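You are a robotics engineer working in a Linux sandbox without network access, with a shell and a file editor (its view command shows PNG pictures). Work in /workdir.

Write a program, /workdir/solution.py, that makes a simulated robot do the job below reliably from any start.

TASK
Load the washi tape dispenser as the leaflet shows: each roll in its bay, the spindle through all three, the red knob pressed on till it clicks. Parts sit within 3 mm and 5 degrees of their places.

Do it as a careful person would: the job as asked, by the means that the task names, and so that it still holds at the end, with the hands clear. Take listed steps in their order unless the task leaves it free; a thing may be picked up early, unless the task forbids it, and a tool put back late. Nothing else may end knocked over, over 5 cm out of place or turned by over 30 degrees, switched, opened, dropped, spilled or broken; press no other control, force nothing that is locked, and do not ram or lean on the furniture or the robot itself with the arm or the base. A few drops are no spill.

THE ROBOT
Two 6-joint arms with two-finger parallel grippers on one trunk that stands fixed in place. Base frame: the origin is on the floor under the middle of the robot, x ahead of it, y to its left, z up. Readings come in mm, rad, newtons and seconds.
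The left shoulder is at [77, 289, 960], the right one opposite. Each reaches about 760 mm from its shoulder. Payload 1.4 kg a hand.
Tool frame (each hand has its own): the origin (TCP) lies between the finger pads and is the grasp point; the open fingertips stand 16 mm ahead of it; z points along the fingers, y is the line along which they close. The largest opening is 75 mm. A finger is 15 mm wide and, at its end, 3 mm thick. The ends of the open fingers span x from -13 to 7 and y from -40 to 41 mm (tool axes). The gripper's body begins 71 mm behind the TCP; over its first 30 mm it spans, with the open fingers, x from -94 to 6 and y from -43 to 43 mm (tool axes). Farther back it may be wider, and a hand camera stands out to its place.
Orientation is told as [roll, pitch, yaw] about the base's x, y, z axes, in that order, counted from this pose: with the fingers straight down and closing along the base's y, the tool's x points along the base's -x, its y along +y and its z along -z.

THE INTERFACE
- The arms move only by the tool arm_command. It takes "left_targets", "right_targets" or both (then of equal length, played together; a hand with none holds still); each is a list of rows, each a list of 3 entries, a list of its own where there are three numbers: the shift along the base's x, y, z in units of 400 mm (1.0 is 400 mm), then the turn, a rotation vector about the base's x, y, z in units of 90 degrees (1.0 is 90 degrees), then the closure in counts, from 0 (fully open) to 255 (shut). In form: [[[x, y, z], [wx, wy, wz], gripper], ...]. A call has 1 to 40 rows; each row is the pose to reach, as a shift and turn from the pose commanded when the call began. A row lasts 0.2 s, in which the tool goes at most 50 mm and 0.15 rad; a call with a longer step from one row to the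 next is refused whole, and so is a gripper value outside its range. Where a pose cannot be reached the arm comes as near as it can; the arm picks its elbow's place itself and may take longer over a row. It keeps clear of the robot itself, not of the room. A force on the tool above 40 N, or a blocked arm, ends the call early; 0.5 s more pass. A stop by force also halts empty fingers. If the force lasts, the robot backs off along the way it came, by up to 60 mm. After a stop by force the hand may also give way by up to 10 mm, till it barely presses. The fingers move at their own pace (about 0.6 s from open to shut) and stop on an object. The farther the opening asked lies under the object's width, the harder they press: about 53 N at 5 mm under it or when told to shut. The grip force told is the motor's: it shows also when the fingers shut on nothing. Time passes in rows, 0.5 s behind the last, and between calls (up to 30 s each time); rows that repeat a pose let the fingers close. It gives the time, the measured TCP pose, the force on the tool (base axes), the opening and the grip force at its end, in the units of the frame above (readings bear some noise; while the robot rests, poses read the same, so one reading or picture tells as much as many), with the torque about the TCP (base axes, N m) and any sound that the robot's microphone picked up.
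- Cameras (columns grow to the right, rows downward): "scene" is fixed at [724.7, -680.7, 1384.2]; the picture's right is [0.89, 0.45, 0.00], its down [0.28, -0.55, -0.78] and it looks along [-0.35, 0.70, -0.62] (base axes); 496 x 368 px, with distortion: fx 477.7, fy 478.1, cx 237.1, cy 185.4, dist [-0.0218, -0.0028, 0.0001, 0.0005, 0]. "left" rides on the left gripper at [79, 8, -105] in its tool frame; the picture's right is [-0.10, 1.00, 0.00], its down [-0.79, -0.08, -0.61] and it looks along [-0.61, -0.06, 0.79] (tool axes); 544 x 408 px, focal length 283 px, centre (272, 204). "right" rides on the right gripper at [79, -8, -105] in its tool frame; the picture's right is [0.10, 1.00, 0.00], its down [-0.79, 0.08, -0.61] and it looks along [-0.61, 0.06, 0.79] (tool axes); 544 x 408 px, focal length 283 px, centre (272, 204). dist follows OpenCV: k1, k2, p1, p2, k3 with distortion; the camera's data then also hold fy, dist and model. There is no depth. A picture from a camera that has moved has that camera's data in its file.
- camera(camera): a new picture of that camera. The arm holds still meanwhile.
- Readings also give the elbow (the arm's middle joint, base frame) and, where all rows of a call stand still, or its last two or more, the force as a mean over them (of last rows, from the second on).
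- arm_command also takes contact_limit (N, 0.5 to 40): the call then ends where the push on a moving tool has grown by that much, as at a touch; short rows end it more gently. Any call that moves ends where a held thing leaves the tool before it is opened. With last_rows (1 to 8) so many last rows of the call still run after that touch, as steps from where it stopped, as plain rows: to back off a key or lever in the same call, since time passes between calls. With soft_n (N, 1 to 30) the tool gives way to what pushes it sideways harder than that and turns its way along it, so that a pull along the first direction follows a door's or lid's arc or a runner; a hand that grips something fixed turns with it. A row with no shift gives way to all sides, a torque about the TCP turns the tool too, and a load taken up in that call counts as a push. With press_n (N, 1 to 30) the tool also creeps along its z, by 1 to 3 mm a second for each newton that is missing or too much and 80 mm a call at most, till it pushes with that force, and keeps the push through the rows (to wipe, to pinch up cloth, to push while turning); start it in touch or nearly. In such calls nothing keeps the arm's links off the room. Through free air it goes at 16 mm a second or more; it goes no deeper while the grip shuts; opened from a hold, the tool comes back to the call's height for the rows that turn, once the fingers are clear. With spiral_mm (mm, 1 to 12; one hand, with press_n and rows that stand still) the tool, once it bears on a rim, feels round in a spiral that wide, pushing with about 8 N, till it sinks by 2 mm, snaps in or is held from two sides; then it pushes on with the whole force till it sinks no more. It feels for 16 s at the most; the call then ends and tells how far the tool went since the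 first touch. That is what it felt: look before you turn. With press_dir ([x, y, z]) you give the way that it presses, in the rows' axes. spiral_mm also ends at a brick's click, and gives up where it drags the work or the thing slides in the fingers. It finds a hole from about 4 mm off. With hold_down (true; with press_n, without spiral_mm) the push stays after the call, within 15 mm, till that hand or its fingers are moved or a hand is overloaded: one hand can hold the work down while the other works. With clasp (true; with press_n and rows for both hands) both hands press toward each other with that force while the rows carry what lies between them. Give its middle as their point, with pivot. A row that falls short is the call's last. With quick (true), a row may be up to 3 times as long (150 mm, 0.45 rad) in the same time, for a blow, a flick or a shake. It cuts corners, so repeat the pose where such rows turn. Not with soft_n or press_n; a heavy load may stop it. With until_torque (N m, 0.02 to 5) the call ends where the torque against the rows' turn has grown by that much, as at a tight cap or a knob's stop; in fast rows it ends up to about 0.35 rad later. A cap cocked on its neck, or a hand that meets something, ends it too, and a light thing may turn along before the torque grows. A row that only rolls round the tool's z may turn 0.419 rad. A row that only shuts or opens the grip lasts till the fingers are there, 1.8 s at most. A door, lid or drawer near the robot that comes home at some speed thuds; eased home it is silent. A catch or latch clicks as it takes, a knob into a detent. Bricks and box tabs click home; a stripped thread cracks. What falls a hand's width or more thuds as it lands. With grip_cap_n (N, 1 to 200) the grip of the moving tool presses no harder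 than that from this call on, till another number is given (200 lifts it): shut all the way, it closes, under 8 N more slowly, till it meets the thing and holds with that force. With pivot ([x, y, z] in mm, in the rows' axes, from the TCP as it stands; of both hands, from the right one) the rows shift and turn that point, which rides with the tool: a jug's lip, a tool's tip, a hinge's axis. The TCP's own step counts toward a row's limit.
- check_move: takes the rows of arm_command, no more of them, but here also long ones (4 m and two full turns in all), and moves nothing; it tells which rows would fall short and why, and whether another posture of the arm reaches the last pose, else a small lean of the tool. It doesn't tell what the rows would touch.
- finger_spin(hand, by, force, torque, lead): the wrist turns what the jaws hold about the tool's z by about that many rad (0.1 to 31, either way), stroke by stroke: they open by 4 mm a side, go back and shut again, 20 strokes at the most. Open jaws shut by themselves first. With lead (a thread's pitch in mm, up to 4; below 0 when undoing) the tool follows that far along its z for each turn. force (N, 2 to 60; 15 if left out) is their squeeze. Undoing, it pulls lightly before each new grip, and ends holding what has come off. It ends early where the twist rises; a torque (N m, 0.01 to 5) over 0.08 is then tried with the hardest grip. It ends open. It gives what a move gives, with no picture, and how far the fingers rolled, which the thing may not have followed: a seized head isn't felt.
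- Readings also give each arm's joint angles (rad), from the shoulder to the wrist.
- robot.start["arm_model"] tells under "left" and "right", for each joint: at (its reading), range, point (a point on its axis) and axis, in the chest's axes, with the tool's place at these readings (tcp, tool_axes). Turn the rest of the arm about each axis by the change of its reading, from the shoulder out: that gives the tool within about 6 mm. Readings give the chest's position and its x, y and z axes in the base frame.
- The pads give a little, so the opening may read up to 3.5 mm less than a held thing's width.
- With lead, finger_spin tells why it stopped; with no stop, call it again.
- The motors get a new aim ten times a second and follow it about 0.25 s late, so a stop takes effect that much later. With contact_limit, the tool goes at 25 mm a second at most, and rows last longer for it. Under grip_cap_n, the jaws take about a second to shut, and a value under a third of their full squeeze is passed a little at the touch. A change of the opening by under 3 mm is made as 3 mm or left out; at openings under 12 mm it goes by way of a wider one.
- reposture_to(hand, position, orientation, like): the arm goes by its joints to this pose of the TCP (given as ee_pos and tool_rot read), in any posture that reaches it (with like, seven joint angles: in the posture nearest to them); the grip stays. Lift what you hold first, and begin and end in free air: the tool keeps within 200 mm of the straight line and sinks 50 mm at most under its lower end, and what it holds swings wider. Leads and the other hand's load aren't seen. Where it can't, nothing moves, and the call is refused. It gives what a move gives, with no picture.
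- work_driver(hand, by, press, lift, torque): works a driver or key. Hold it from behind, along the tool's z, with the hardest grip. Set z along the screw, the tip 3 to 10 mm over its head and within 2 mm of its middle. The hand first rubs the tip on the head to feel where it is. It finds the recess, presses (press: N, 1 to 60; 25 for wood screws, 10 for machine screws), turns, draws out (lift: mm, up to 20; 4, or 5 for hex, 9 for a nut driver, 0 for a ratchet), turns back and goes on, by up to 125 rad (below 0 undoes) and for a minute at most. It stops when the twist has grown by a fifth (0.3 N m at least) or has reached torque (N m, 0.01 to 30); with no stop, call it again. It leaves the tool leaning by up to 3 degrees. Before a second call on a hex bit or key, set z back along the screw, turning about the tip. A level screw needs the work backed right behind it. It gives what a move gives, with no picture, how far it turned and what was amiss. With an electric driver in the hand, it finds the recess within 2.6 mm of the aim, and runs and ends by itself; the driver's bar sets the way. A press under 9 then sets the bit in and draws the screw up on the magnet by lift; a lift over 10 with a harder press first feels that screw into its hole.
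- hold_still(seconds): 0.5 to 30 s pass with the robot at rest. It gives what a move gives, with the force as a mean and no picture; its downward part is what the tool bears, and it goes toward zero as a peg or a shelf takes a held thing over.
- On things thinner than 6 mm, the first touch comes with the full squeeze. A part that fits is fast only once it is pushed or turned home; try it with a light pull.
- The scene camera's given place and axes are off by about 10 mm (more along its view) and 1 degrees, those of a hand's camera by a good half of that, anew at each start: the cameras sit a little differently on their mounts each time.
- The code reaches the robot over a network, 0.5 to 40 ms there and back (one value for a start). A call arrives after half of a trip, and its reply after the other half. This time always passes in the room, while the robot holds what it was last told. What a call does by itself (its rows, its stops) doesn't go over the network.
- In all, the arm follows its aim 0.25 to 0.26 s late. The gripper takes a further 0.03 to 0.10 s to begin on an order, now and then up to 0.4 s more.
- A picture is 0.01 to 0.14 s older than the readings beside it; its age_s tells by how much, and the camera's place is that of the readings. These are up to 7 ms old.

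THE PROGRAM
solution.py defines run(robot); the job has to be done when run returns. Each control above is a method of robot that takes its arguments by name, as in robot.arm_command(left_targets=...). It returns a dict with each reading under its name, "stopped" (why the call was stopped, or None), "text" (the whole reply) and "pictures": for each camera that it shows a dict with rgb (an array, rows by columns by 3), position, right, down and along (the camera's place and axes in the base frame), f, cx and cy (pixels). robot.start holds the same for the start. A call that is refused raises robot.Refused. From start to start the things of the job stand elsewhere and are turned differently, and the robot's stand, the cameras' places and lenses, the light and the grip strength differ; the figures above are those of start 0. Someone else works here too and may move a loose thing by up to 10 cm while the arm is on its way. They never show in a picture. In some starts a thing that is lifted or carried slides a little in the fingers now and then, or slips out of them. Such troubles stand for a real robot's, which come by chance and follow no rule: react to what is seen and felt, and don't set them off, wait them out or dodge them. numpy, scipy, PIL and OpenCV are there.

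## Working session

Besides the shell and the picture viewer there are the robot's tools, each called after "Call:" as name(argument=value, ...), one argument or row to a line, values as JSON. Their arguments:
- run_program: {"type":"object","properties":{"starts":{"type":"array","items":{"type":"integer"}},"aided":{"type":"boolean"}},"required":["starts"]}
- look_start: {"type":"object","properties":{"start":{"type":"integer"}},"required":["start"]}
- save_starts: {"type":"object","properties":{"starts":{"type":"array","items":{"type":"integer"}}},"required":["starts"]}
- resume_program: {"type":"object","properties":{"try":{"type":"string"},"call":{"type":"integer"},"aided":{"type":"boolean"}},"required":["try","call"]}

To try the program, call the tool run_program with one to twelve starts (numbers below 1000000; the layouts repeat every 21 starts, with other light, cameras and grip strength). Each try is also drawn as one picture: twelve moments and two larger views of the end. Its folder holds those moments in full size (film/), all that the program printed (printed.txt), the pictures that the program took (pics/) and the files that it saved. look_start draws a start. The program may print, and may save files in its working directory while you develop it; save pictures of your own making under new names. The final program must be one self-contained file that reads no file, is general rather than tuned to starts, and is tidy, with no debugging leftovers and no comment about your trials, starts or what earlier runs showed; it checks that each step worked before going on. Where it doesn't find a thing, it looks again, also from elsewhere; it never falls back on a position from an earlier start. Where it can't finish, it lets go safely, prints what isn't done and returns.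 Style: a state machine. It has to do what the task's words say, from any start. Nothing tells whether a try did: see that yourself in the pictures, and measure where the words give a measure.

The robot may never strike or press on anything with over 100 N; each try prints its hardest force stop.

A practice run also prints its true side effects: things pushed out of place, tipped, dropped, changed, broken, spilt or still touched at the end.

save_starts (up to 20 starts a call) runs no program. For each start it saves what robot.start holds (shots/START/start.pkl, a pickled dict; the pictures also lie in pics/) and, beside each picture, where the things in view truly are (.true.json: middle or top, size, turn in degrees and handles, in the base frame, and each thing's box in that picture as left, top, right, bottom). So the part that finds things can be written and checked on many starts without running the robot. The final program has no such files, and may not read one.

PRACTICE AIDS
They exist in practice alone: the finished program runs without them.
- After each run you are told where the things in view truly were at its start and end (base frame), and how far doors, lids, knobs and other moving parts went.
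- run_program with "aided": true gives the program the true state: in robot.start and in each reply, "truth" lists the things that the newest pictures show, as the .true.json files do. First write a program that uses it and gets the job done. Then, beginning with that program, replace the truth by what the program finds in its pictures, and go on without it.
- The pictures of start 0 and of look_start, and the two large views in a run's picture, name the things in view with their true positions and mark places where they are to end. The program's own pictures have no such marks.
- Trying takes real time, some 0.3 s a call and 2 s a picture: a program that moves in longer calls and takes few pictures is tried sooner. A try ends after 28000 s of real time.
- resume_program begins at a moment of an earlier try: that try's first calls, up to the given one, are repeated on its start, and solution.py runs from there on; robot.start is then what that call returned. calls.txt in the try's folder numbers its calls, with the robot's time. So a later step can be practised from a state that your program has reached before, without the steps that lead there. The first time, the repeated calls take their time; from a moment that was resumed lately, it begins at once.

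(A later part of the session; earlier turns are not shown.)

```bash
cd /workdir && cat src/g_plan.py
```

```text
# ---------------------------------------------------------------- planning

HALF_TURN = pose(about(2, np.pi))
LENGTHS = {"knob": KNOB_LENGTH, "spindle": HEAD_LENGTH, **{name: ROLLS[name][0] for name in ROLLS}}
WIDTHS = {"stand": OUTER - INNER, "knob": 2 * KNOB_RADIUS, "spindle": 2 * HEAD_RADIUS,
          **dict.fromkeys(ROLLS, 2 * ROLL_RADIUS)}          # between the pads
OPENING = 15.0                              # more than that, as the fingers come and go
HOVER = 60.0
TRAVEL = SHAFT_LENGTH + PIN_LENGTH + 8      # of the spindle, from before the stand to its place
THREADED = {"spindle": 14.0, "knob": 6.0}   # so far short of its seat a part stays in place without a hand
BARE, FAIR, GOOD = 0.1, 0.6, 1.2            # ease of a pose; see Space.ease_at


def seats(name):
    """Where a part belongs, in the stand's frame."""
    if name == "spindle":
        return [shift(OUTER + HEAD_LENGTH / 2, *AXIS) @ HALF_TURN]
    if name == "knob":
        return [shift(OUTER - SHAFT_LENGTH - KNOB_LENGTH / 2, *AXIS)]
    return [shift(ROLLS[name][1], *AXIS) @ turn for turn in (np.eye(4), HALF_TURN)]


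def grip(name, azimuth, tilt):
    """The tool's pose in a part's frame: the pads lie on its diameter and stay behind its leading face."""
    R, middle = hand_turn(azimuth * DEG, tilt * DEG), np.array([0, 0, 8.0])
    pad = (np.array([[-6, 0, 15], [7, 0, 16], [7, 0, -8], [-25, 0, -8]]) - middle) @ R.T
    lead = pad[:2 if name in ROLLS else 4, 0].max()
    return pose(R, [LENGTHS[name] / 2 - (1.5 if name == "spindle" else 3) - lead, 0, 0] - R @ middle)


def loading_grips(name):
    """The grips by which a part can be put into the stand."""
    ways = {"spindle": [(180, -12), (180, 0), (180, -25), (0, 42), (0, 52)], "knob": [(0, 58), (0, 63), (0, 42)]}
    return [grip(name, *way) for way in ways.get(name, [(0, 58), (0, 63), (0, 45), (0, 30)])]


def shifting_grips(name):
    """The grips by which a thing can be moved about on the table."""
    if name == "stand":
        return [shift(k * (INNER + OUTER) / 2, 5, 50) @ pose(hand_turn(side * np.pi / 2, tilt * DEG)) @ shift(0, 0, -6)
                for k in (-1, 1) for side in (-1, 1) for tilt in (0, 15, 30, 45)]
    grips = [grip(name, 0, tilt) for tilt in (90, 105, 120, 128, 135, 75, 60)]
    return grips + [HALF_TURN @ G for G in grips if name == "knob"]


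def spins(name, step=10, most=180):
    """Turns of a part about its axis, which change nothing."""
    return pose(about(0, [0.0] if name == "stand" else np.arange(-most, most + (most < 180), step) * DEG))


def hand_spheres(width):
    """Centres, radii and the clearance wanted of spheres that stand for the hand."""
    rows, half = [], width / 2
    table = np.array([[*front, *back, thick] for front, back, thick in FINGER])
    for level in (0, 0.3, 0.65, 1, 1.6, 2.2, 2.7, 3.2):
        fx, fz, bx, bz, thick = (np.interp(level, range(len(table)), column) for column in table.T)
        rows += [(fx + t * (bx - fx), k * (half + y), fz + t * (bz - fz), 0, 2 + level)
                 for t in np.linspace(0, 1, 2 + int(level + 0.7)) for k in (-1, 1) for y in (0, thick)]
    rows += [(x, y, -67, 6, 7) for x in (1, -29, -59, -89) for y in np.linspace(-half - 29, half + 29, 6)]
    rows += [(x, y, -86, 15, 8) for x in (-8, -44, -80) for y in (-29, 0, 29)]
    rows += [(-44, 0, z, 35, 10) for z in (-120, -150)] + [(79, 0, -105, 18, 7), (55, 0, -120, 12, 7), (25, 0, -125, 12, 7)]
    return np.array(rows, float)


@dataclass
class Move:
    """A way to take a thing and bring it somewhere."""
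    ease: float
    arm: Arm
    thing: Thing
    grip: np.ndarray                        # the tool in the thing's frame
    spin: np.ndarray                        # the turn of that frame, which changes nothing, as it is taken
    end: np.ndarray                         # that frame as it is let go
    loads: bool = False                     # whether `end` is in the stand's frame, or else on the table


def easiest(moves):
    return max(moves, key=lambda move: move.ease, default=None)


class Space(Scene):
    """Judges poses of the arms, and finds routes and viewpoints."""

    def __init__(self, arms):
        super().__init__(arms)
        self.rest = None                    # pose of the spindle's rest
        self.rest_solid = Solid().block((-36, 36), (-17, 17), (0, REST_HEIGHT + 1), 0)

    def note_rest(self):
        """The rest is wherever the spindle is seen lying on it."""
        spindle = self.things["spindle"]
        if spindle in self.known() and spindle.parent is None and spindle.origin[2, 3] > REST_HEIGHT - 4:
            M = self.pose(spindle)
            self.rest = pose(about(2, heading(M)), [*apply(M, [[50.5, 0, 0]])[0, :2], self.table])

    def held(self, arm):
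        return next((t for t in self.known() if t.parent is arm), None)

    def spheres(self, arm, q, width, load=None):
        """Centres of the spheres of an arm at these joint angles, their radii and the clearance wanted."""
        rows = hand_spheres(width)
        if load is not None:
            edges = load.solid.edges[:, :3]
            points = apply(load.origin, edges[::len(edges) // 90 + 1])
            rows = np.vstack([rows, np.c_[points, np.tile([0, 6], (len(points), 1))]])
        elbow, end, wrist, M = arm.links(q + arm.error[:6])
        limb = [wrist, end] + [end + (elbow - end) * t for t in (0.25, 0.5, 0.75, 1)]
        centres = np.concatenate([apply(M, rows[:, :3]), np.stack(limb, -2)], -2)
        return apply(arm.frames(arm.error)[0], centres), np.r_[rows[:, 3], [42] * 6], np.r_[rows[:, 4], [12] * 6]

    def distance(self, points, poses):
        """From the points to the room and to the things, which `poses` may leave out or put elsewhere."""
        height = points[..., 2] - self.table
        out = np.minimum(height, np.maximum(points[..., 0] - 125, points[..., 2] - 1000))
        if self.leaflet:
            out = np.minimum(out, self.before_leaflet(points) - 10)
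            out = np.minimum(out, np.maximum(look_up(self.open, points) - 6, height - 62))
        bodies = [(t.solid, poses[t] if t in poses else self.pose(t), 0 if t is self.stand else 1.5) for t in self.known()]
        for solid, M, margin in bodies + [(self.rest_solid, self.rest, 1)]:
            if M is not None:
                low = height < M[2, 3] - self.table + 140
                out[low] = np.minimum(out[low], solid.distance(apply(inv(M), points[low])) - margin)
        return out

    def ease_at(self, arm, q, width, poses, load=None, beside=None):
        """How well an arm keeps from its limits and from obstacles: 0 is touching, 1 is the
        clearance wanted, and more than 2 isn't told. `beside` holds postures of the other arm."""
        ease = (arm.room(q) / 0.12).clip(max=2)
        chosen = ease > 0
        if chosen.any():
            centres, radii, wanted = self.spheres(arm, q[chosen], width, load)
            free = (self.distance(centres, poses) - radii) / wanted
            free[:, wanted < 3] += 0.4
            if beside is not None:
                other = next(a for a in self.arms if a is not arm)
                theirs, sizes, _ = self.spheres(other, np.array(beside), other.width)
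                theirs, sizes = theirs[:, sizes > 0].reshape(-1, 3), np.tile(sizes[sizes > 0], len(beside))
                some = (radii > 0) | (np.arange(len(radii)) % 5 == 0)
                apart = np.array([(cdist(c, theirs) - sizes).min(1) for c in centres[:, some]])
                free[:, some] = np.minimum(free[:, some], (apart - radii[some] - 10) / 15)
            ease[chosen] = np.minimum(ease[chosen], free.min(1))
        return ease

    def ease(self, arm, tools, width, poses, beside=None):
        """The same for tool poses that are come at from above. Level fingers are preferred."""
        flat = tools.reshape(-1, 4, 4)
        q = arm.joints(flat)
        reach = np.minimum(arm.room(q), arm.room(arm.joints(shift(0, 0, HOVER) @ flat)))
        ease = reach / 0.12
        chosen = ease > 0
        ease[chosen] = np.minimum(ease[chosen], self.ease_at(arm, q[chosen], width, poses, None, beside))
        return (ease + 0.15 * reach.clip(0, 0.7) - 0.6 * flat[:, 2, 1] ** 2).reshape(tools.shape[:-2])

    def parked(self, arm):
        """Out of the other arm's way, with the table in view."""
        return arm.joints(pose(hand_turn(-arm.side * 45 * DEG, 15 * DEG), (290, arm.side * 300, 1000)))

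    def route(self, arm, goal, width):
        """Joint angles that lead to the goal well clear of everything, and the least ease on the way."""
        load, other = self.held(arm), next(a for a in self.arms if a is not arm)
        nodes = [self.parked(arm), arm.joints(pose(hand_turn(-arm.side * 25 * DEG, 10 * DEG), (360, arm.side * 90, 900)))]
        for q in (arm.q, goal, (arm.q + goal) / 2):
            M = arm.tool(q)
            home = unit([*(arm.base - M[:3, 3])[:2], 0])
            steps = [30 * UP, 70 * UP, 130 * UP, 30 * UP + 60 * home, 90 * UP + 110 * home, 15 * UP - 60 * M[:3, 2]]
            nodes += list(arm.joints(pose(p=steps) @ M))
        nodes = np.array([arm.q, goal] + [q for q in nodes if arm.room(q) > 0.03])
        poses = {t: None for t in self.known() if load and load in (t, t.parent)}

        def leg(a, b):
            length = np.linalg.norm((b - a) * [500, 400, 350, 200, 180, 100]) + 1
            q = np.linspace(a, b, int(length / 18) + 3)
            ease = self.ease_at(arm, q, width, poses, load, [other.q])
            toll = 1 + 10 * (1.8 - ease).clip(min=0) ** 2 + 300 * (ease < 0.3)
            if load:
                toll += 2 * (look_up(self.inland, arm.tool(q)[:, :3, 3]) < 25)
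            return length * toll.mean() + 15, ease.min(), toll.max()
        _, least, toll = leg(arm.q, goal)
        if toll < 1.5:
            return [goal], least
        legs = np.zeros((len(nodes), len(nodes), 3))
        for i, j in zip(*np.triu_indices(len(nodes), 1)):
            legs[i, j] = legs[j, i] = leg(nodes[i], nodes[j])
        before, way = dijkstra(legs[..., 0], indices=1, return_predecessors=True)[1], [0]
        while way[-1] != 1:
            way.append(before[way[-1]])
        return nodes[way[1:]], legs[way[:-1], way[1:], 1].min()

    def viewpoint(self, arm, target, toward, weights, beside=None, things=()):
        """Joint angles for a look at the origin of the frame `target`, as nearly from the direction `toward`
        as the weights of its axes ask, with these things in sight while the other arm works `beside`."""
        other = next(a for a in self.arms if a is not arm)
        beside = [other.q] if beside is None else beside
        turns = np.array([hand_turn(*np.array([az, tilt, roll]) * DEG) for az in range(-135, 136, 15)
                          for tilt in range(-20, 61, 10) for roll in (-45, -22, 0, 22, 45)])
        tools = np.concatenate([pose(turns, target[:3, 3] - turns[..., 2] * far) for far in (65, 100, 150, 220)])
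        q = arm.joints(tools)
        eyes = (tools @ arm.mount)[:, :3, 3]
        rays = apply(inv(target), eyes)
        far = np.linalg.norm(rays, axis=1)
        score = -((rays / far[:, None] - unit(toward)) ** 2) @ weights - far / 250 - 0.12 * np.abs(q - arm.q).max(1)
        order = [i for i in np.argsort(-score) if arm.room(q[i]) > 0.12][:1500]
        ease = self.ease_at(arm, q[order], 75, {}, None, [other.q, *beside])
        score[order] += 0.6 * ease.clip(max=1.8)
        order = sorted(np.array(order)[ease > 1.1], key=lambda i: -score[i])[:60]
        hand, covers = hand_solid(other.width), inv(other.tool(beside[-1]))
        points = [apply(M, t.solid.edges[::len(t.solid.edges) // 60 + 1, :3]) for t, M in things]
        for i in order:
            for p in points:
                score[i] -= 1.5 * hand.hides(apply(covers, eyes[i:i + 1])[0], apply(covers, p), 2).mean()
        return q[max(order, key=lambda i: score[i])] if order else self.parked(arm)


class Planner(Space):
    """Chooses grips, and places for the stand and for parts that lie badly. Where a method
    takes `poses`, it reckons with things at these poses, or away where they are None."""

    def taking(self, arm, thing, G, M, poses, beside=None):
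        """Best ease of holding a thing at M by this grip, and the spin of the thing's frame for it."""
        turns = spins(thing.name)
        if thing.name in ROLLS:
            turns = np.concatenate([turns, HALF_TURN @ turns])
        tools = M[..., None, :, :] @ (turns @ G)
        ease = self.ease(arm, tools, WIDTHS[thing.name] + OPENING, {**poses, thing: None}, beside)
        return ease.max(-1), turns[ease.argmax(-1)]

    def loading(self, arm, thing, G, stand, poses):
        """Best ease of loading a part by this grip, and the part's pose in the stand's frame for it."""
        name = thing.name
        ends = np.concatenate([seat @ spins(name, *((6, 6) if name in ROLLS else (10, 60))) for seat in seats(name)])
        width, poses = WIDTHS[name] + 8, {**poses, thing: None, self.stand: None}
        if name in ROLLS:
            stages = [shift(0, 0, 3) @ ends]
        else:
            stages = [ends @ shift(-back, 0, 0) for back in ((0, TRAVEL / 2, TRAVEL) if name == "spindle" else (0, 30))]
        tools = stand[..., None, :, :] @ (np.array(stages) @ G)[:, None]
        ease = self.ease(arm, tools, width, poses).min(0)
        rows = hand_spheres(width)
        own = (self.stand.solid.distance(apply(stages[0] @ G, rows[:, :3])) - rows[:, 3]) / rows[:, 4]
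        spin = np.arccos(np.abs(ends[:, 2, 2]).clip(max=1))
        ease = np.minimum(ease, 1.2 + 1.5 * own.min(1)) - (1.5 if name in ROLLS else 0.2) * spin
        return ease.max(-1).reshape(stand.shape[:-2]), ends[ease.argmax(-1)].reshape(stand.shape)

    def hands_for(self, thing):
        return {"spindle": self.arms[1:], "knob": self.arms[:1]}.get(thing.name, self.arms)

    def where(self, thing, poses):
        return poses[thing] if thing in poses else self.pose(thing)

    def loose(self):
        """The parts that lie on the table, in their order."""
        return [t for t in self.known() if t is not self.stand and t.parent is None]

    def in_stand(self, thing):
        return inv(self.pose(self.stand)) @ self.pose(thing)

    def misfit(self, part):
        """How far a part is from its seat, and the angle of its axis with the seat's."""
        M = min((inv(seat) @ self.in_stand(part) for seat in seats(part.name)), key=lambda M: -M[0, 0])
        return np.linalg.norm(M[:3, 3]), np.arccos(min(M[0, 0], 1))

    def shortfall(self, part):
        """How far the spindle or the knob has yet to go along the stand's axis; infinite if it is off that."""
        M = inv(seats(part.name)[0]) @ self.in_stand(part)
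        return -M[0, 3] if np.linalg.norm(M[1:3, 3]) < 8 and M[0, 0] > 0.98 else np.inf

    def loaded(self, part):
        if part.parent is not self.stand or part not in self.known():
            return False
        if part.name in ROLLS:
            return (np.array(self.misfit(part)) < (3, 5 * DEG)).all()
        return self.shortfall(part) < THREADED[part.name]

    def places_in_stand(self, thing):
        """Poses in the stand's frame at which a missing part may be."""
        if thing is self.stand or self.stand.origin is None or not thing.handled:
            return []
        backs = {"spindle": range(0, 80, 8), "knob": (0, 5)}.get(thing.name, [0])
        return [seats(thing.name)[0] @ shift(-back, 0, 0) for back in backs]

    def can_load(self, move):
        """Whether the held part can be loaded as it lies in the fingers, where the stand is now."""
        G = inv(spun(move.thing.origin, inv(move.grip)[:3, 1]))
        return self.loading(move.arm, move.thing, G, self.pose(self.stand), {})[0] > -0.3

    def direct(self, thing, poses):
        """The easiest way to take a part as it lies and load it."""
        moves = []
        for arm in self.hands_for(thing):
            for rank, G in enumerate(loading_grips(thing.name)):
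                ease, spin = self.taking(arm, thing, G, self.where(thing, poses), poses)
                then, end = self.loading(arm, thing, G, self.where(self.stand, poses), poses) if ease > -1 else (-1, None)
                ease = min(ease, then) + 0.1 * max(ease, then) - 0.08 * rank
                moves.append(Move(ease, arm, thing, G, spin, end, True))
        return easiest(moves)

    def regrip(self, part, beside=None):
        """The easiest grip on the spindle or the knob when it is on the stand's axis already."""
        (arm,), moves = self.hands_for(part), []
        for rank, G in enumerate(loading_grips(part.name)):
            ease, spin = self.taking(arm, part, G, self.pose(part), {self.stand: None}, beside)
            end = spun(seats(part.name)[0], (self.in_stand(part) @ spin)[:3, 1])
            moves.append(Move(ease - 0.08 * rank, arm, part, G, spin, end, True))
        return easiest(moves)

    def prospect(self, poses):
        """Zero if all parts can be loaded one after the other with ease, else less."""
        poses, total = dict(poses), 0
        for part in (t for t in self.loose() if self.where(t, poses) is not None):
            ease = self.direct(part, poses).ease
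            total -= (0.3 * np.clip(GOOD + 0.3 - ease, 0, 1.5) + (ease < FAIR)) * (3 if part.name == "spindle" else 1)
            poses[part] = None
        return total

    def free_places(self, thing, M, poses):
        """Places on the table for a thing that is turned like one of the poses M, with the room round each."""
        spots = GRID[::5, ::5].reshape(-1, 2)
        spots = spots[(look_up(self.inland, spots) > (52 if thing is self.stand else 42)) & (look_up(self.open, spots) > 40)]
        places = (pose(p=np.c_[spots, np.full(len(spots), self.table)])[:, None] @ M).reshape(-1, 4, 4)
        room = self.room_round(thing, places, poses)
        return places[room > 9], room[room > 9]

    def room_round(self, thing, places, poses):
        if thing is self.stand:
            points = apply(places, [(x, y, 0) for x in range(-66, 67, 33) for y in range(-48, 49, 24)])
        else:
            points = places[:, None, :3, 3] + np.c_[circle(WIDTHS[thing.name] / 2, 10), np.zeros(10)]
        points[..., 2] = self.table + 13
        return np.minimum(self.distance(points, {**poses, thing: None}), look_up(self.inland, points) + 5).min(1)

    def stand_goal(self):
        """The best place to work at, the parts that lie there, and what it is worth."""
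        left, right = self.arms
        spindle, knob, now = self.things["spindle"], self.things["knob"], self.pose(self.stand)
        away, gone = {t: None for t in self.loose() if t is not spindle}, {t: None for t in self.loose()}
        places, _ = self.free_places(self.stand, pose(about(2, np.arange(-110, -29, 10) * DEG)), away)
        grips = loading_grips("spindle")
        if spindle in gone:
            eases = [self.taking(right, spindle, G, self.pose(spindle), {**gone, self.stand: None})[0] for G in grips]
            grips = [G for G, ease in zip(grips, eases) if ease >= min(FAIR, max(eases))]
        work = np.minimum(np.max([self.loading(right, spindle, G, places, gone)[0] for G in grips], 0),
                          self.loading(left, knob, loading_grips("knob")[0], places, gone)[0]).clip(max=1.7)
        carry = np.max([np.minimum(self.taking(arm, self.stand, G, now, gone)[0],
                                   self.taking(arm, self.stand, G, places, gone)[0])
                        for arm in self.arms for G in shifting_grips("stand")], 0)
        lying = np.array([self.room_round(self.stand, places, {**gone, t: self.pose(t)}) < 9 for t in away])
        lying = lying.reshape(len(away), len(places)).T
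        worth = (2 * work + 0.6 * carry.clip(0, GOOD) - lying.sum(1)
                 - np.linalg.norm(places[:, :2, 3] - now[:2, 3], axis=1) / 500)
        goals = []
        for i in np.argsort(-worth)[:40]:
            blockers = [t for t, there in zip(away, lying[i]) if there]
            poses = {self.stand: places[i], **dict.fromkeys(blockers)}
            goals.append((worth[i] + self.prospect(poses), places[i], blockers))
        return max(goals, key=lambda goal: goal[0])

    def stand_move(self, goal):
        """Bring the stand to the goal, or to a place from which other grips can do so."""
        places, _ = self.free_places(self.stand, pose(about(2, np.arange(0, 360, 15) * DEG)), {})
        places = np.concatenate([[self.pose(self.stand), goal], places])
        ways = [(arm, G) for arm in self.arms for G in shifting_grips("stand")]
        ease = np.array([self.taking(arm, self.stand, G, places, {})[0] for arm, G in ways]).clip(max=1.7)
        detour = sum(np.linalg.norm((places - M)[:, :2, [0, 3]] * [60, 1], axis=(1, 2)) for M in places[:2]) / 600
        worth = np.where(np.arange(len(places)) == 1, 9.0, -9.0)
        for _ in range(2):
            onward = np.minimum(ease, worth).max(1, keepdims=True)
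            worth = np.maximum(worth, np.minimum(ease, onward).max(0) - 0.4 - detour)
        worth[0] = -9
        total = np.minimum(np.minimum(ease[:, :1], ease), worth) - 0.002 * np.arange(len(ways))[:, None] % 0.008
        k, i = np.unravel_index(total.argmax(), total.shape)
        return Move(min(ease[k, 0], ease[k, i]), ways[k][0], self.stand, ways[k][1], np.eye(4), places[i])

    def shifts_of(self, part, poses):
        """The most promising ways to lay a part down elsewhere, each with its prospect."""
        flat = resting_poses(part.name)[0][0]
        places, _ = self.free_places(part, flat[None], {})
        places = places[self.room_round(part, places, poses) > 9]
        moves = [None] * len(places)
        for arm in self.arms:
            for G in shifting_grips(part.name):
                ease, spin = self.taking(arm, part, G, self.pose(part), {})
                if ease > 0:
                    for i, (then, turn) in enumerate(zip(*self.taking(arm, part, G, places, {}))):
                        move = Move(min(ease, then, 1.7), arm, part, G, spin, places[i] @ turn)
                        moves[i] = easiest([m for m in (moves[i], move) if m])
        if not any(moves):
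            return []
        G = loading_grips(part.name)[0]
        again = np.max([self.taking(arm, part, G, places, poses)[0] for arm in self.hands_for(part)], 0)
        worth = (np.array([m.ease for m in moves]) + again.clip(0, 1.7) + look_up(self.inland, places[:, :3, 3]).clip(max=70) / 100
                 - np.linalg.norm(places[:, :2, 3] - self.pose(part)[:2, 3], axis=1) / 600)
        out = []
        for i in np.argsort(-worth):
            if len(out) < 12 and all(gap(places[i], m.end)[0] > 35 for _, m in out):
                out.append((worth[i] / 3 - (moves[i].ease < FAIR) + self.prospect({**poses, part: places[i]}), moves[i]))
        return out

    def best_shift(self, parts, poses):
        options = [option for part in parts for option in self.shifts_of(part, poses)]
        return max(options, key=lambda option: option[0], default=(0, None))[1]

    def laying(self, move, wanted):
        """The move changed so that it lays the held thing down at the wanted pose, or near it."""
        arm, thing = move.arm, move.thing
        if wanted is None:
            wanted = shift(*self.pose(thing)[:2, 3], self.table) @ resting_poses(thing.name)[0][0]
        places = wanted[None]
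        if thing.name != "spindle":
            turns = pose(about(2, np.arange(0, 360, 30 if thing is self.stand else 360) * DEG))
            spots, _ = self.free_places(thing, turns @ pose(wanted[:3, :3], UP * (wanted[2, 3] - self.table)), {})
            places = np.concatenate([places[self.room_round(thing, places, {}) > 5], spots])
        ease, spin = self.taking(arm, thing, move.grip, places, {})
        i = np.argmax(ease.clip(max=GOOD) - np.linalg.norm((places - wanted)[:, :2, [0, 3]] * [60, 1], axis=(1, 2)) / 300)
        return Move(ease[i], arm, thing, move.grip, move.spin, places[i] @ spin[i])

    def resettling(self):
        """A move that brings the empty stand nearer to a good place to work at, if that is worth while."""
        now = self.prospect({})
        if now > -0.45:
            return None
        _, goal, blockers = self.stand_goal()
        #D say('goal',goal[:2,3],round(heading(goal)/DEG),[b.name for b in blockers],'now %.1f'%now,'then %.1f'%self.prospect({self.stand: goal, **dict.fromkeys(blockers)}))
        if self.prospect({self.stand: goal, **dict.fromkeys(blockers)}) - 0.3 * len(blockers) < now + 0.4:
            return None
        if blockers:
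            return self.best_shift(blockers[:1], {self.stand: goal, **dict.fromkeys(blockers[1:])})
        return self.stand_move(goal)

    def next_move(self, part, shifts):
        """The next move toward loading this part; `shifts` counts how often each thing has been moved."""
        if part.parent is self.stand and part.name not in ROLLS:
            return self.regrip(part)
        if not any(t.parent is self.stand for t in self.known()) and shifts.total() < 8:
            move = self.resettling()
            if move and move.ease > BARE:
                return move
        move = self.direct(part, {})
        if move.ease < FAIR:
            helping = [t for t in self.loose() if t is not part and self.direct(part, {t: None}).ease > move.ease + 0.2]
            other = self.best_shift([t for t in [part, *helping] if t.name != "spindle" and shifts[t] < 3], {})
            if other and other.ease > max(BARE, move.ease + 0.1):
                return other
        return move if move.ease > BARE else None
```

```bash
cd /workdir && cat src/h_work.py
```

```text
# ---------------------------------------------------------------- skills

STAND_WEIGHT, STAND_MIDDLE = 5.8, (0, 0, 15)
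SPAN = SHAFT_LENGTH + (HEAD_LENGTH + KNOB_LENGTH) / 2       # from the head's middle to the seated knob's
FLEX = 0.68                                 # mm for each newton that the hands press together with
# A roll comes down clear of its neighbours: its heights over the seat, and its offsets along the axis there.
DESCENT = (68, 55, 32, 16, 2)
ENTRY = {"teal": (5, 5, 4, 1, 0.5), "pink": (2, 2, 1, 0, 0), "yellow": (-2.3, -2.3, -2.3, -1, -0.5)}


class Changed(Exception):
    """Things aren't as the plan took them to be."""


class Worker(Body):
    """Looks, takes things and puts them down."""

    def __init__(self, robot):
        super().__init__(robot)
        self.world = Planner(self.arms)
        self.stand = self.world.stand
        self.views = []                     # the newest pictures

    def picture(self, arm):
        return View(self.robot.camera(camera=arm.hand)["pictures"][arm.hand], arm, self.arms)

    def look(self, arms, things):
        """Refine the poses of the things from new pictures; tells the best score of each that was in sight."""
        for arm in self.arms:
            self.world.age(arm, arm.q)
        self.views, scores = [self.picture(arm) for arm in arms], {}
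        #D before=snap(self)
        for view in self.views:
            for thing in things:
                score = self.world.track(view, thing)
                #D note_track(self,view,thing,score)
                if score is not None:
                    scores[thing] = max(score, scores.get(thing, 0))
        #D note_look(self,before,things)
        return scores

    def confirm(self, arms, *things):
        scores = self.look(arms, things)
        for thing in things:
            if scores.get(thing, 0) < Scene.SEEN:
                raise Changed(f"the {thing.name} isn't where it was expected")

    def watch(self, arm, thing):
        """Look over everything with both cameras, since things may have been moved meanwhile."""
        world = self.world
        before = {t: world.pose(t) for t in world.known() if t.parent is None}
        scores = self.look([arm, self.other(arm)], world.known())
        if scores.get(thing, 0) < Scene.SEEN:
            raise Changed(f"the {thing.name} isn't where it was expected")
        for other, M in before.items():
            if scores.get(other, 1) < Scene.SURE:
                world.find_again(other, self.views)
            if np.linalg.norm((world.pose(other) - M)[:2, 3]) > 20:
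                raise Changed(f"the {other.name} has been moved")

    def go(self, arm, goal, width=None):
        """Travel to these joint angles, while the fingers open to this width."""
        if np.abs(goal - arm.q).max() > 0.02:
            path, least = self.world.route(arm, goal, max(arm.width, width or 0))
            #D say('go',arm.hand,len(path),round(least,1))
            if least < -1:
                raise Changed("there is no free way")
            arm.closure = arm.closure if width is None else closure_for(width)
            self.follow({arm: path}, FAST)
        elif width is not None and arm.closure != closure_for(width):
            self.set_fingers(arm, width)

    def park(self, arm):
        self.go(arm, self.world.parked(arm), 75)

    def miss(self, arm, M):
        distance, angle = gap(arm.tool(), M)
        return np.hypot(distance, 50 * angle)

    def glide(self, arm, M, speed=SLOW, within=0.0, free=True):
        """Go straight to a pose. With `within`, make up for what the joints fall short by."""
        for attempt in range(4):
            path = arm.joints(line(arm.tool(), M, 5))
            if arm.room(path[-1]) < min(-0.3, arm.room(arm.q)):
                raise Changed("a pose is out of reach")
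            self.follow({arm: path}, GENTLE if attempt else speed, free=free)
            #D say('  glide',arm.hand,attempt,'miss %.1f'%self.miss(arm,M),M[:3,3]-arm.tool()[:3,3])
            if not 0 < within < self.miss(arm, M):
                return
            if self.miss(arm, M) > (8 if attempt else 12):
                raise Changed("something is in the way")

    def reach_for(self, move, watchful=True):
        """Bring the open fingers round a thing, by sight."""
        arm, thing, world = move.arm, move.thing, self.world
        marks = [self.stand] if thing.parent is self.stand else []

        def tool(height):
            return above(world.pose(thing) @ move.spin @ move.grip, height)
        self.go(arm, arm.joints(tool(HOVER)), WIDTHS[thing.name] + OPENING)
        if watchful:
            self.watch(arm, thing)
        else:
            self.confirm([arm], *marks, thing)
        for height, within in ((24, 2), (0, 1.5)):
            self.glide(arm, tool(height), within=within)
            self.confirm([arm], *marks, thing)
        if self.miss(arm, tool(0)) > 1.5:
            self.glide(arm, tool(0), GENTLE, 1)

    def clasp(self, move):
        """Shut the fingers on a thing, which they centre between them."""
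        arm, thing, world = move.arm, move.thing, self.world
        place = inv(arm.tool()) @ world.pose(thing) @ move.spin
        self.set_fingers(arm, 0)
        #D say('clasp',thing.name,arm.width,untwist(place@move.grip)*[1,1,1,57,57,57])
        off = untwist(place @ move.grip) * [1, 0, 1, 0, 1, 0]
        world.put(thing, arm.tool() @ twist(off) @ inv(move.grip), (1, 0.4, 1), (DEG, 2 * DEG, DEG), arm)
        thing.handled = True
        arm.push_point = apply(thing.origin, [STAND_MIDDLE if thing is self.stand else (0, 0, 0)])[0]
        self.check_hold(arm)

    def holds(self, arm):
        return -6 < arm.width - WIDTHS[self.world.held(arm).name] < 3

    def check_hold(self, arm):
        if not self.holds(arm):
            raise Changed(f"the {self.world.held(arm).name} isn't held well")

    def lift(self, arm, height=45):
        if self.world.held(arm) is self.stand:
            self.bear({arm: STAND_WEIGHT * UP})
        self.glide(arm, shift(0, 0, height) @ arm.tool())
        self.check_hold(arm)

    def holding(self, move, M):
        """The tool's pose that brings what it holds to M."""
        place = move.thing.origin
        return M @ inv(place if move.thing is self.stand else spun(place, inv(move.grip)[:3, 1]))

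    def loading_pose(self, move, place):
        return self.holding(move, self.world.pose(self.stand) @ place)

    def let_go(self, arm, width):
        if arm.push.any():
            self.bear({arm: np.zeros(3)})
        self.set_fingers(arm, width + OPENING - 3)

    def withdraw(self, arm, height=45):
        self.glide(arm, above(arm.tool(), height))

    def leave_in_stand(self, arm):
        """Let go of a part that has reached its seat, or is threaded, and take the hand away."""
        world, part = self.world, self.world.held(arm)
        place = seats(part.name)[0]
        if part.name not in ROLLS:
            place = place @ shift(-max(world.shortfall(part), -2), 0, 0)
        self.let_go(arm, WIDTHS[part.name])
        world.put(part, world.pose(self.stand) @ place, (1.5, 0.7, 0.7), (0, 0.7 * DEG, 0.7 * DEG), self.stand)
        self.withdraw(arm)

    def lay_down(self, move):
        """Set the held thing down on the table."""
        arm, thing, world = move.arm, move.thing, self.world
        height = move.end[2, 3] - world.table

        def tool(over):
            return self.holding(move, pose(move.end[:3, :3], [*move.end[:2, 3], world.table + height + over]))
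        self.go(arm, arm.joints(tool(40)))
        self.check_hold(arm)
        self.watch(arm, thing)
        self.glide(arm, tool(10), within=2)
        self.confirm([arm], thing)
        self.glide(arm, tool(-1), GENTLE, free=False)
        self.let_go(arm, WIDTHS[thing.name])
        world.lay(thing, pose(move.end[:3, :3], [*world.pose(thing)[:2, 3], world.table + height]), 3, 3 * DEG)
        self.withdraw(arm)
        self.confirm([arm], thing)

    def bring(self, move, place, within, arms):
        """Bring the held part to a place in the stand's frame, by sight. `within` gives what may be
        left along the stand's axes in mm, and of the angle."""
        arm, thing, world = move.arm, move.thing, self.world
        for _ in range(5):
            self.glide(arm, self.loading_pose(move, place), within=min(within[:3]))
            self.check_hold(arm)
            self.confirm(arms, self.stand, thing)
            now = world.in_stand(thing)
            off = np.abs([*(now - place)[:3, 3], np.linalg.norm(np.cross(now[:3, 0], place[:3, 0]))]) / within
            #D say('bring',thing.name,place[:3,3],'off',(now-place)[:3,3],'%.1f'%(off[3]*within[3]*57),'in hand',untwist(spun(thing.origin,inv(move.grip)[:3,1])@move.grip)*[1,1,1,57,57,57])
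            if off.max() < 1:
                return
        if off.max() > 2.5:
            raise Changed(f"the {thing.name} can't be lined up")

    def arrive(self, move, places, middle, toward, weights):
        """Carry the part to the first of these places in the stand's frame, and have the other
        hand's camera watch while it goes through them."""
        world, arm, other = self.world, move.arm, self.other(move.arm)
        self.go(arm, arm.joints(self.loading_pose(move, places[0])))
        self.check_hold(arm)
        stand = world.pose(self.stand)
        beside = [arm.joints(self.loading_pose(move, place)) for place in places]
        things = [(move.thing, stand @ places[-1]), (self.stand, stand)]
        self.go(other, world.viewpoint(other, stand @ shift(*middle), toward, weights, beside, things), 75)
        self.watch(arm, move.thing)
        if not world.can_load(move):
            raise Changed(f"the {move.thing.name} can't be loaded as it is held")

    def working_in(self, move, place, radius, nod):
        """Joint angles that take the held part to a place in the stand's frame, circling."""
        goal = self.world.pose(self.stand) @ place
        now = spun(self.world.pose(move.thing), goal[:3, 1])
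        return [move.arm.joints(self.holding(move, M)) for M in circling(now, goal, radius, nod)]

    def squeeze(self, paths, force, rows=8):
        """Take both hands along their paths, while they come to push toward each other with this force."""
        axis = self.world.pose(self.stand)[:3, 0]
        self.follow(paths, GENTLE, {self.left: force * axis, self.right: -force * axis}, rows, free=False)

    def clicked(self):
        return "snap" in self.heard or "click" in self.heard
```

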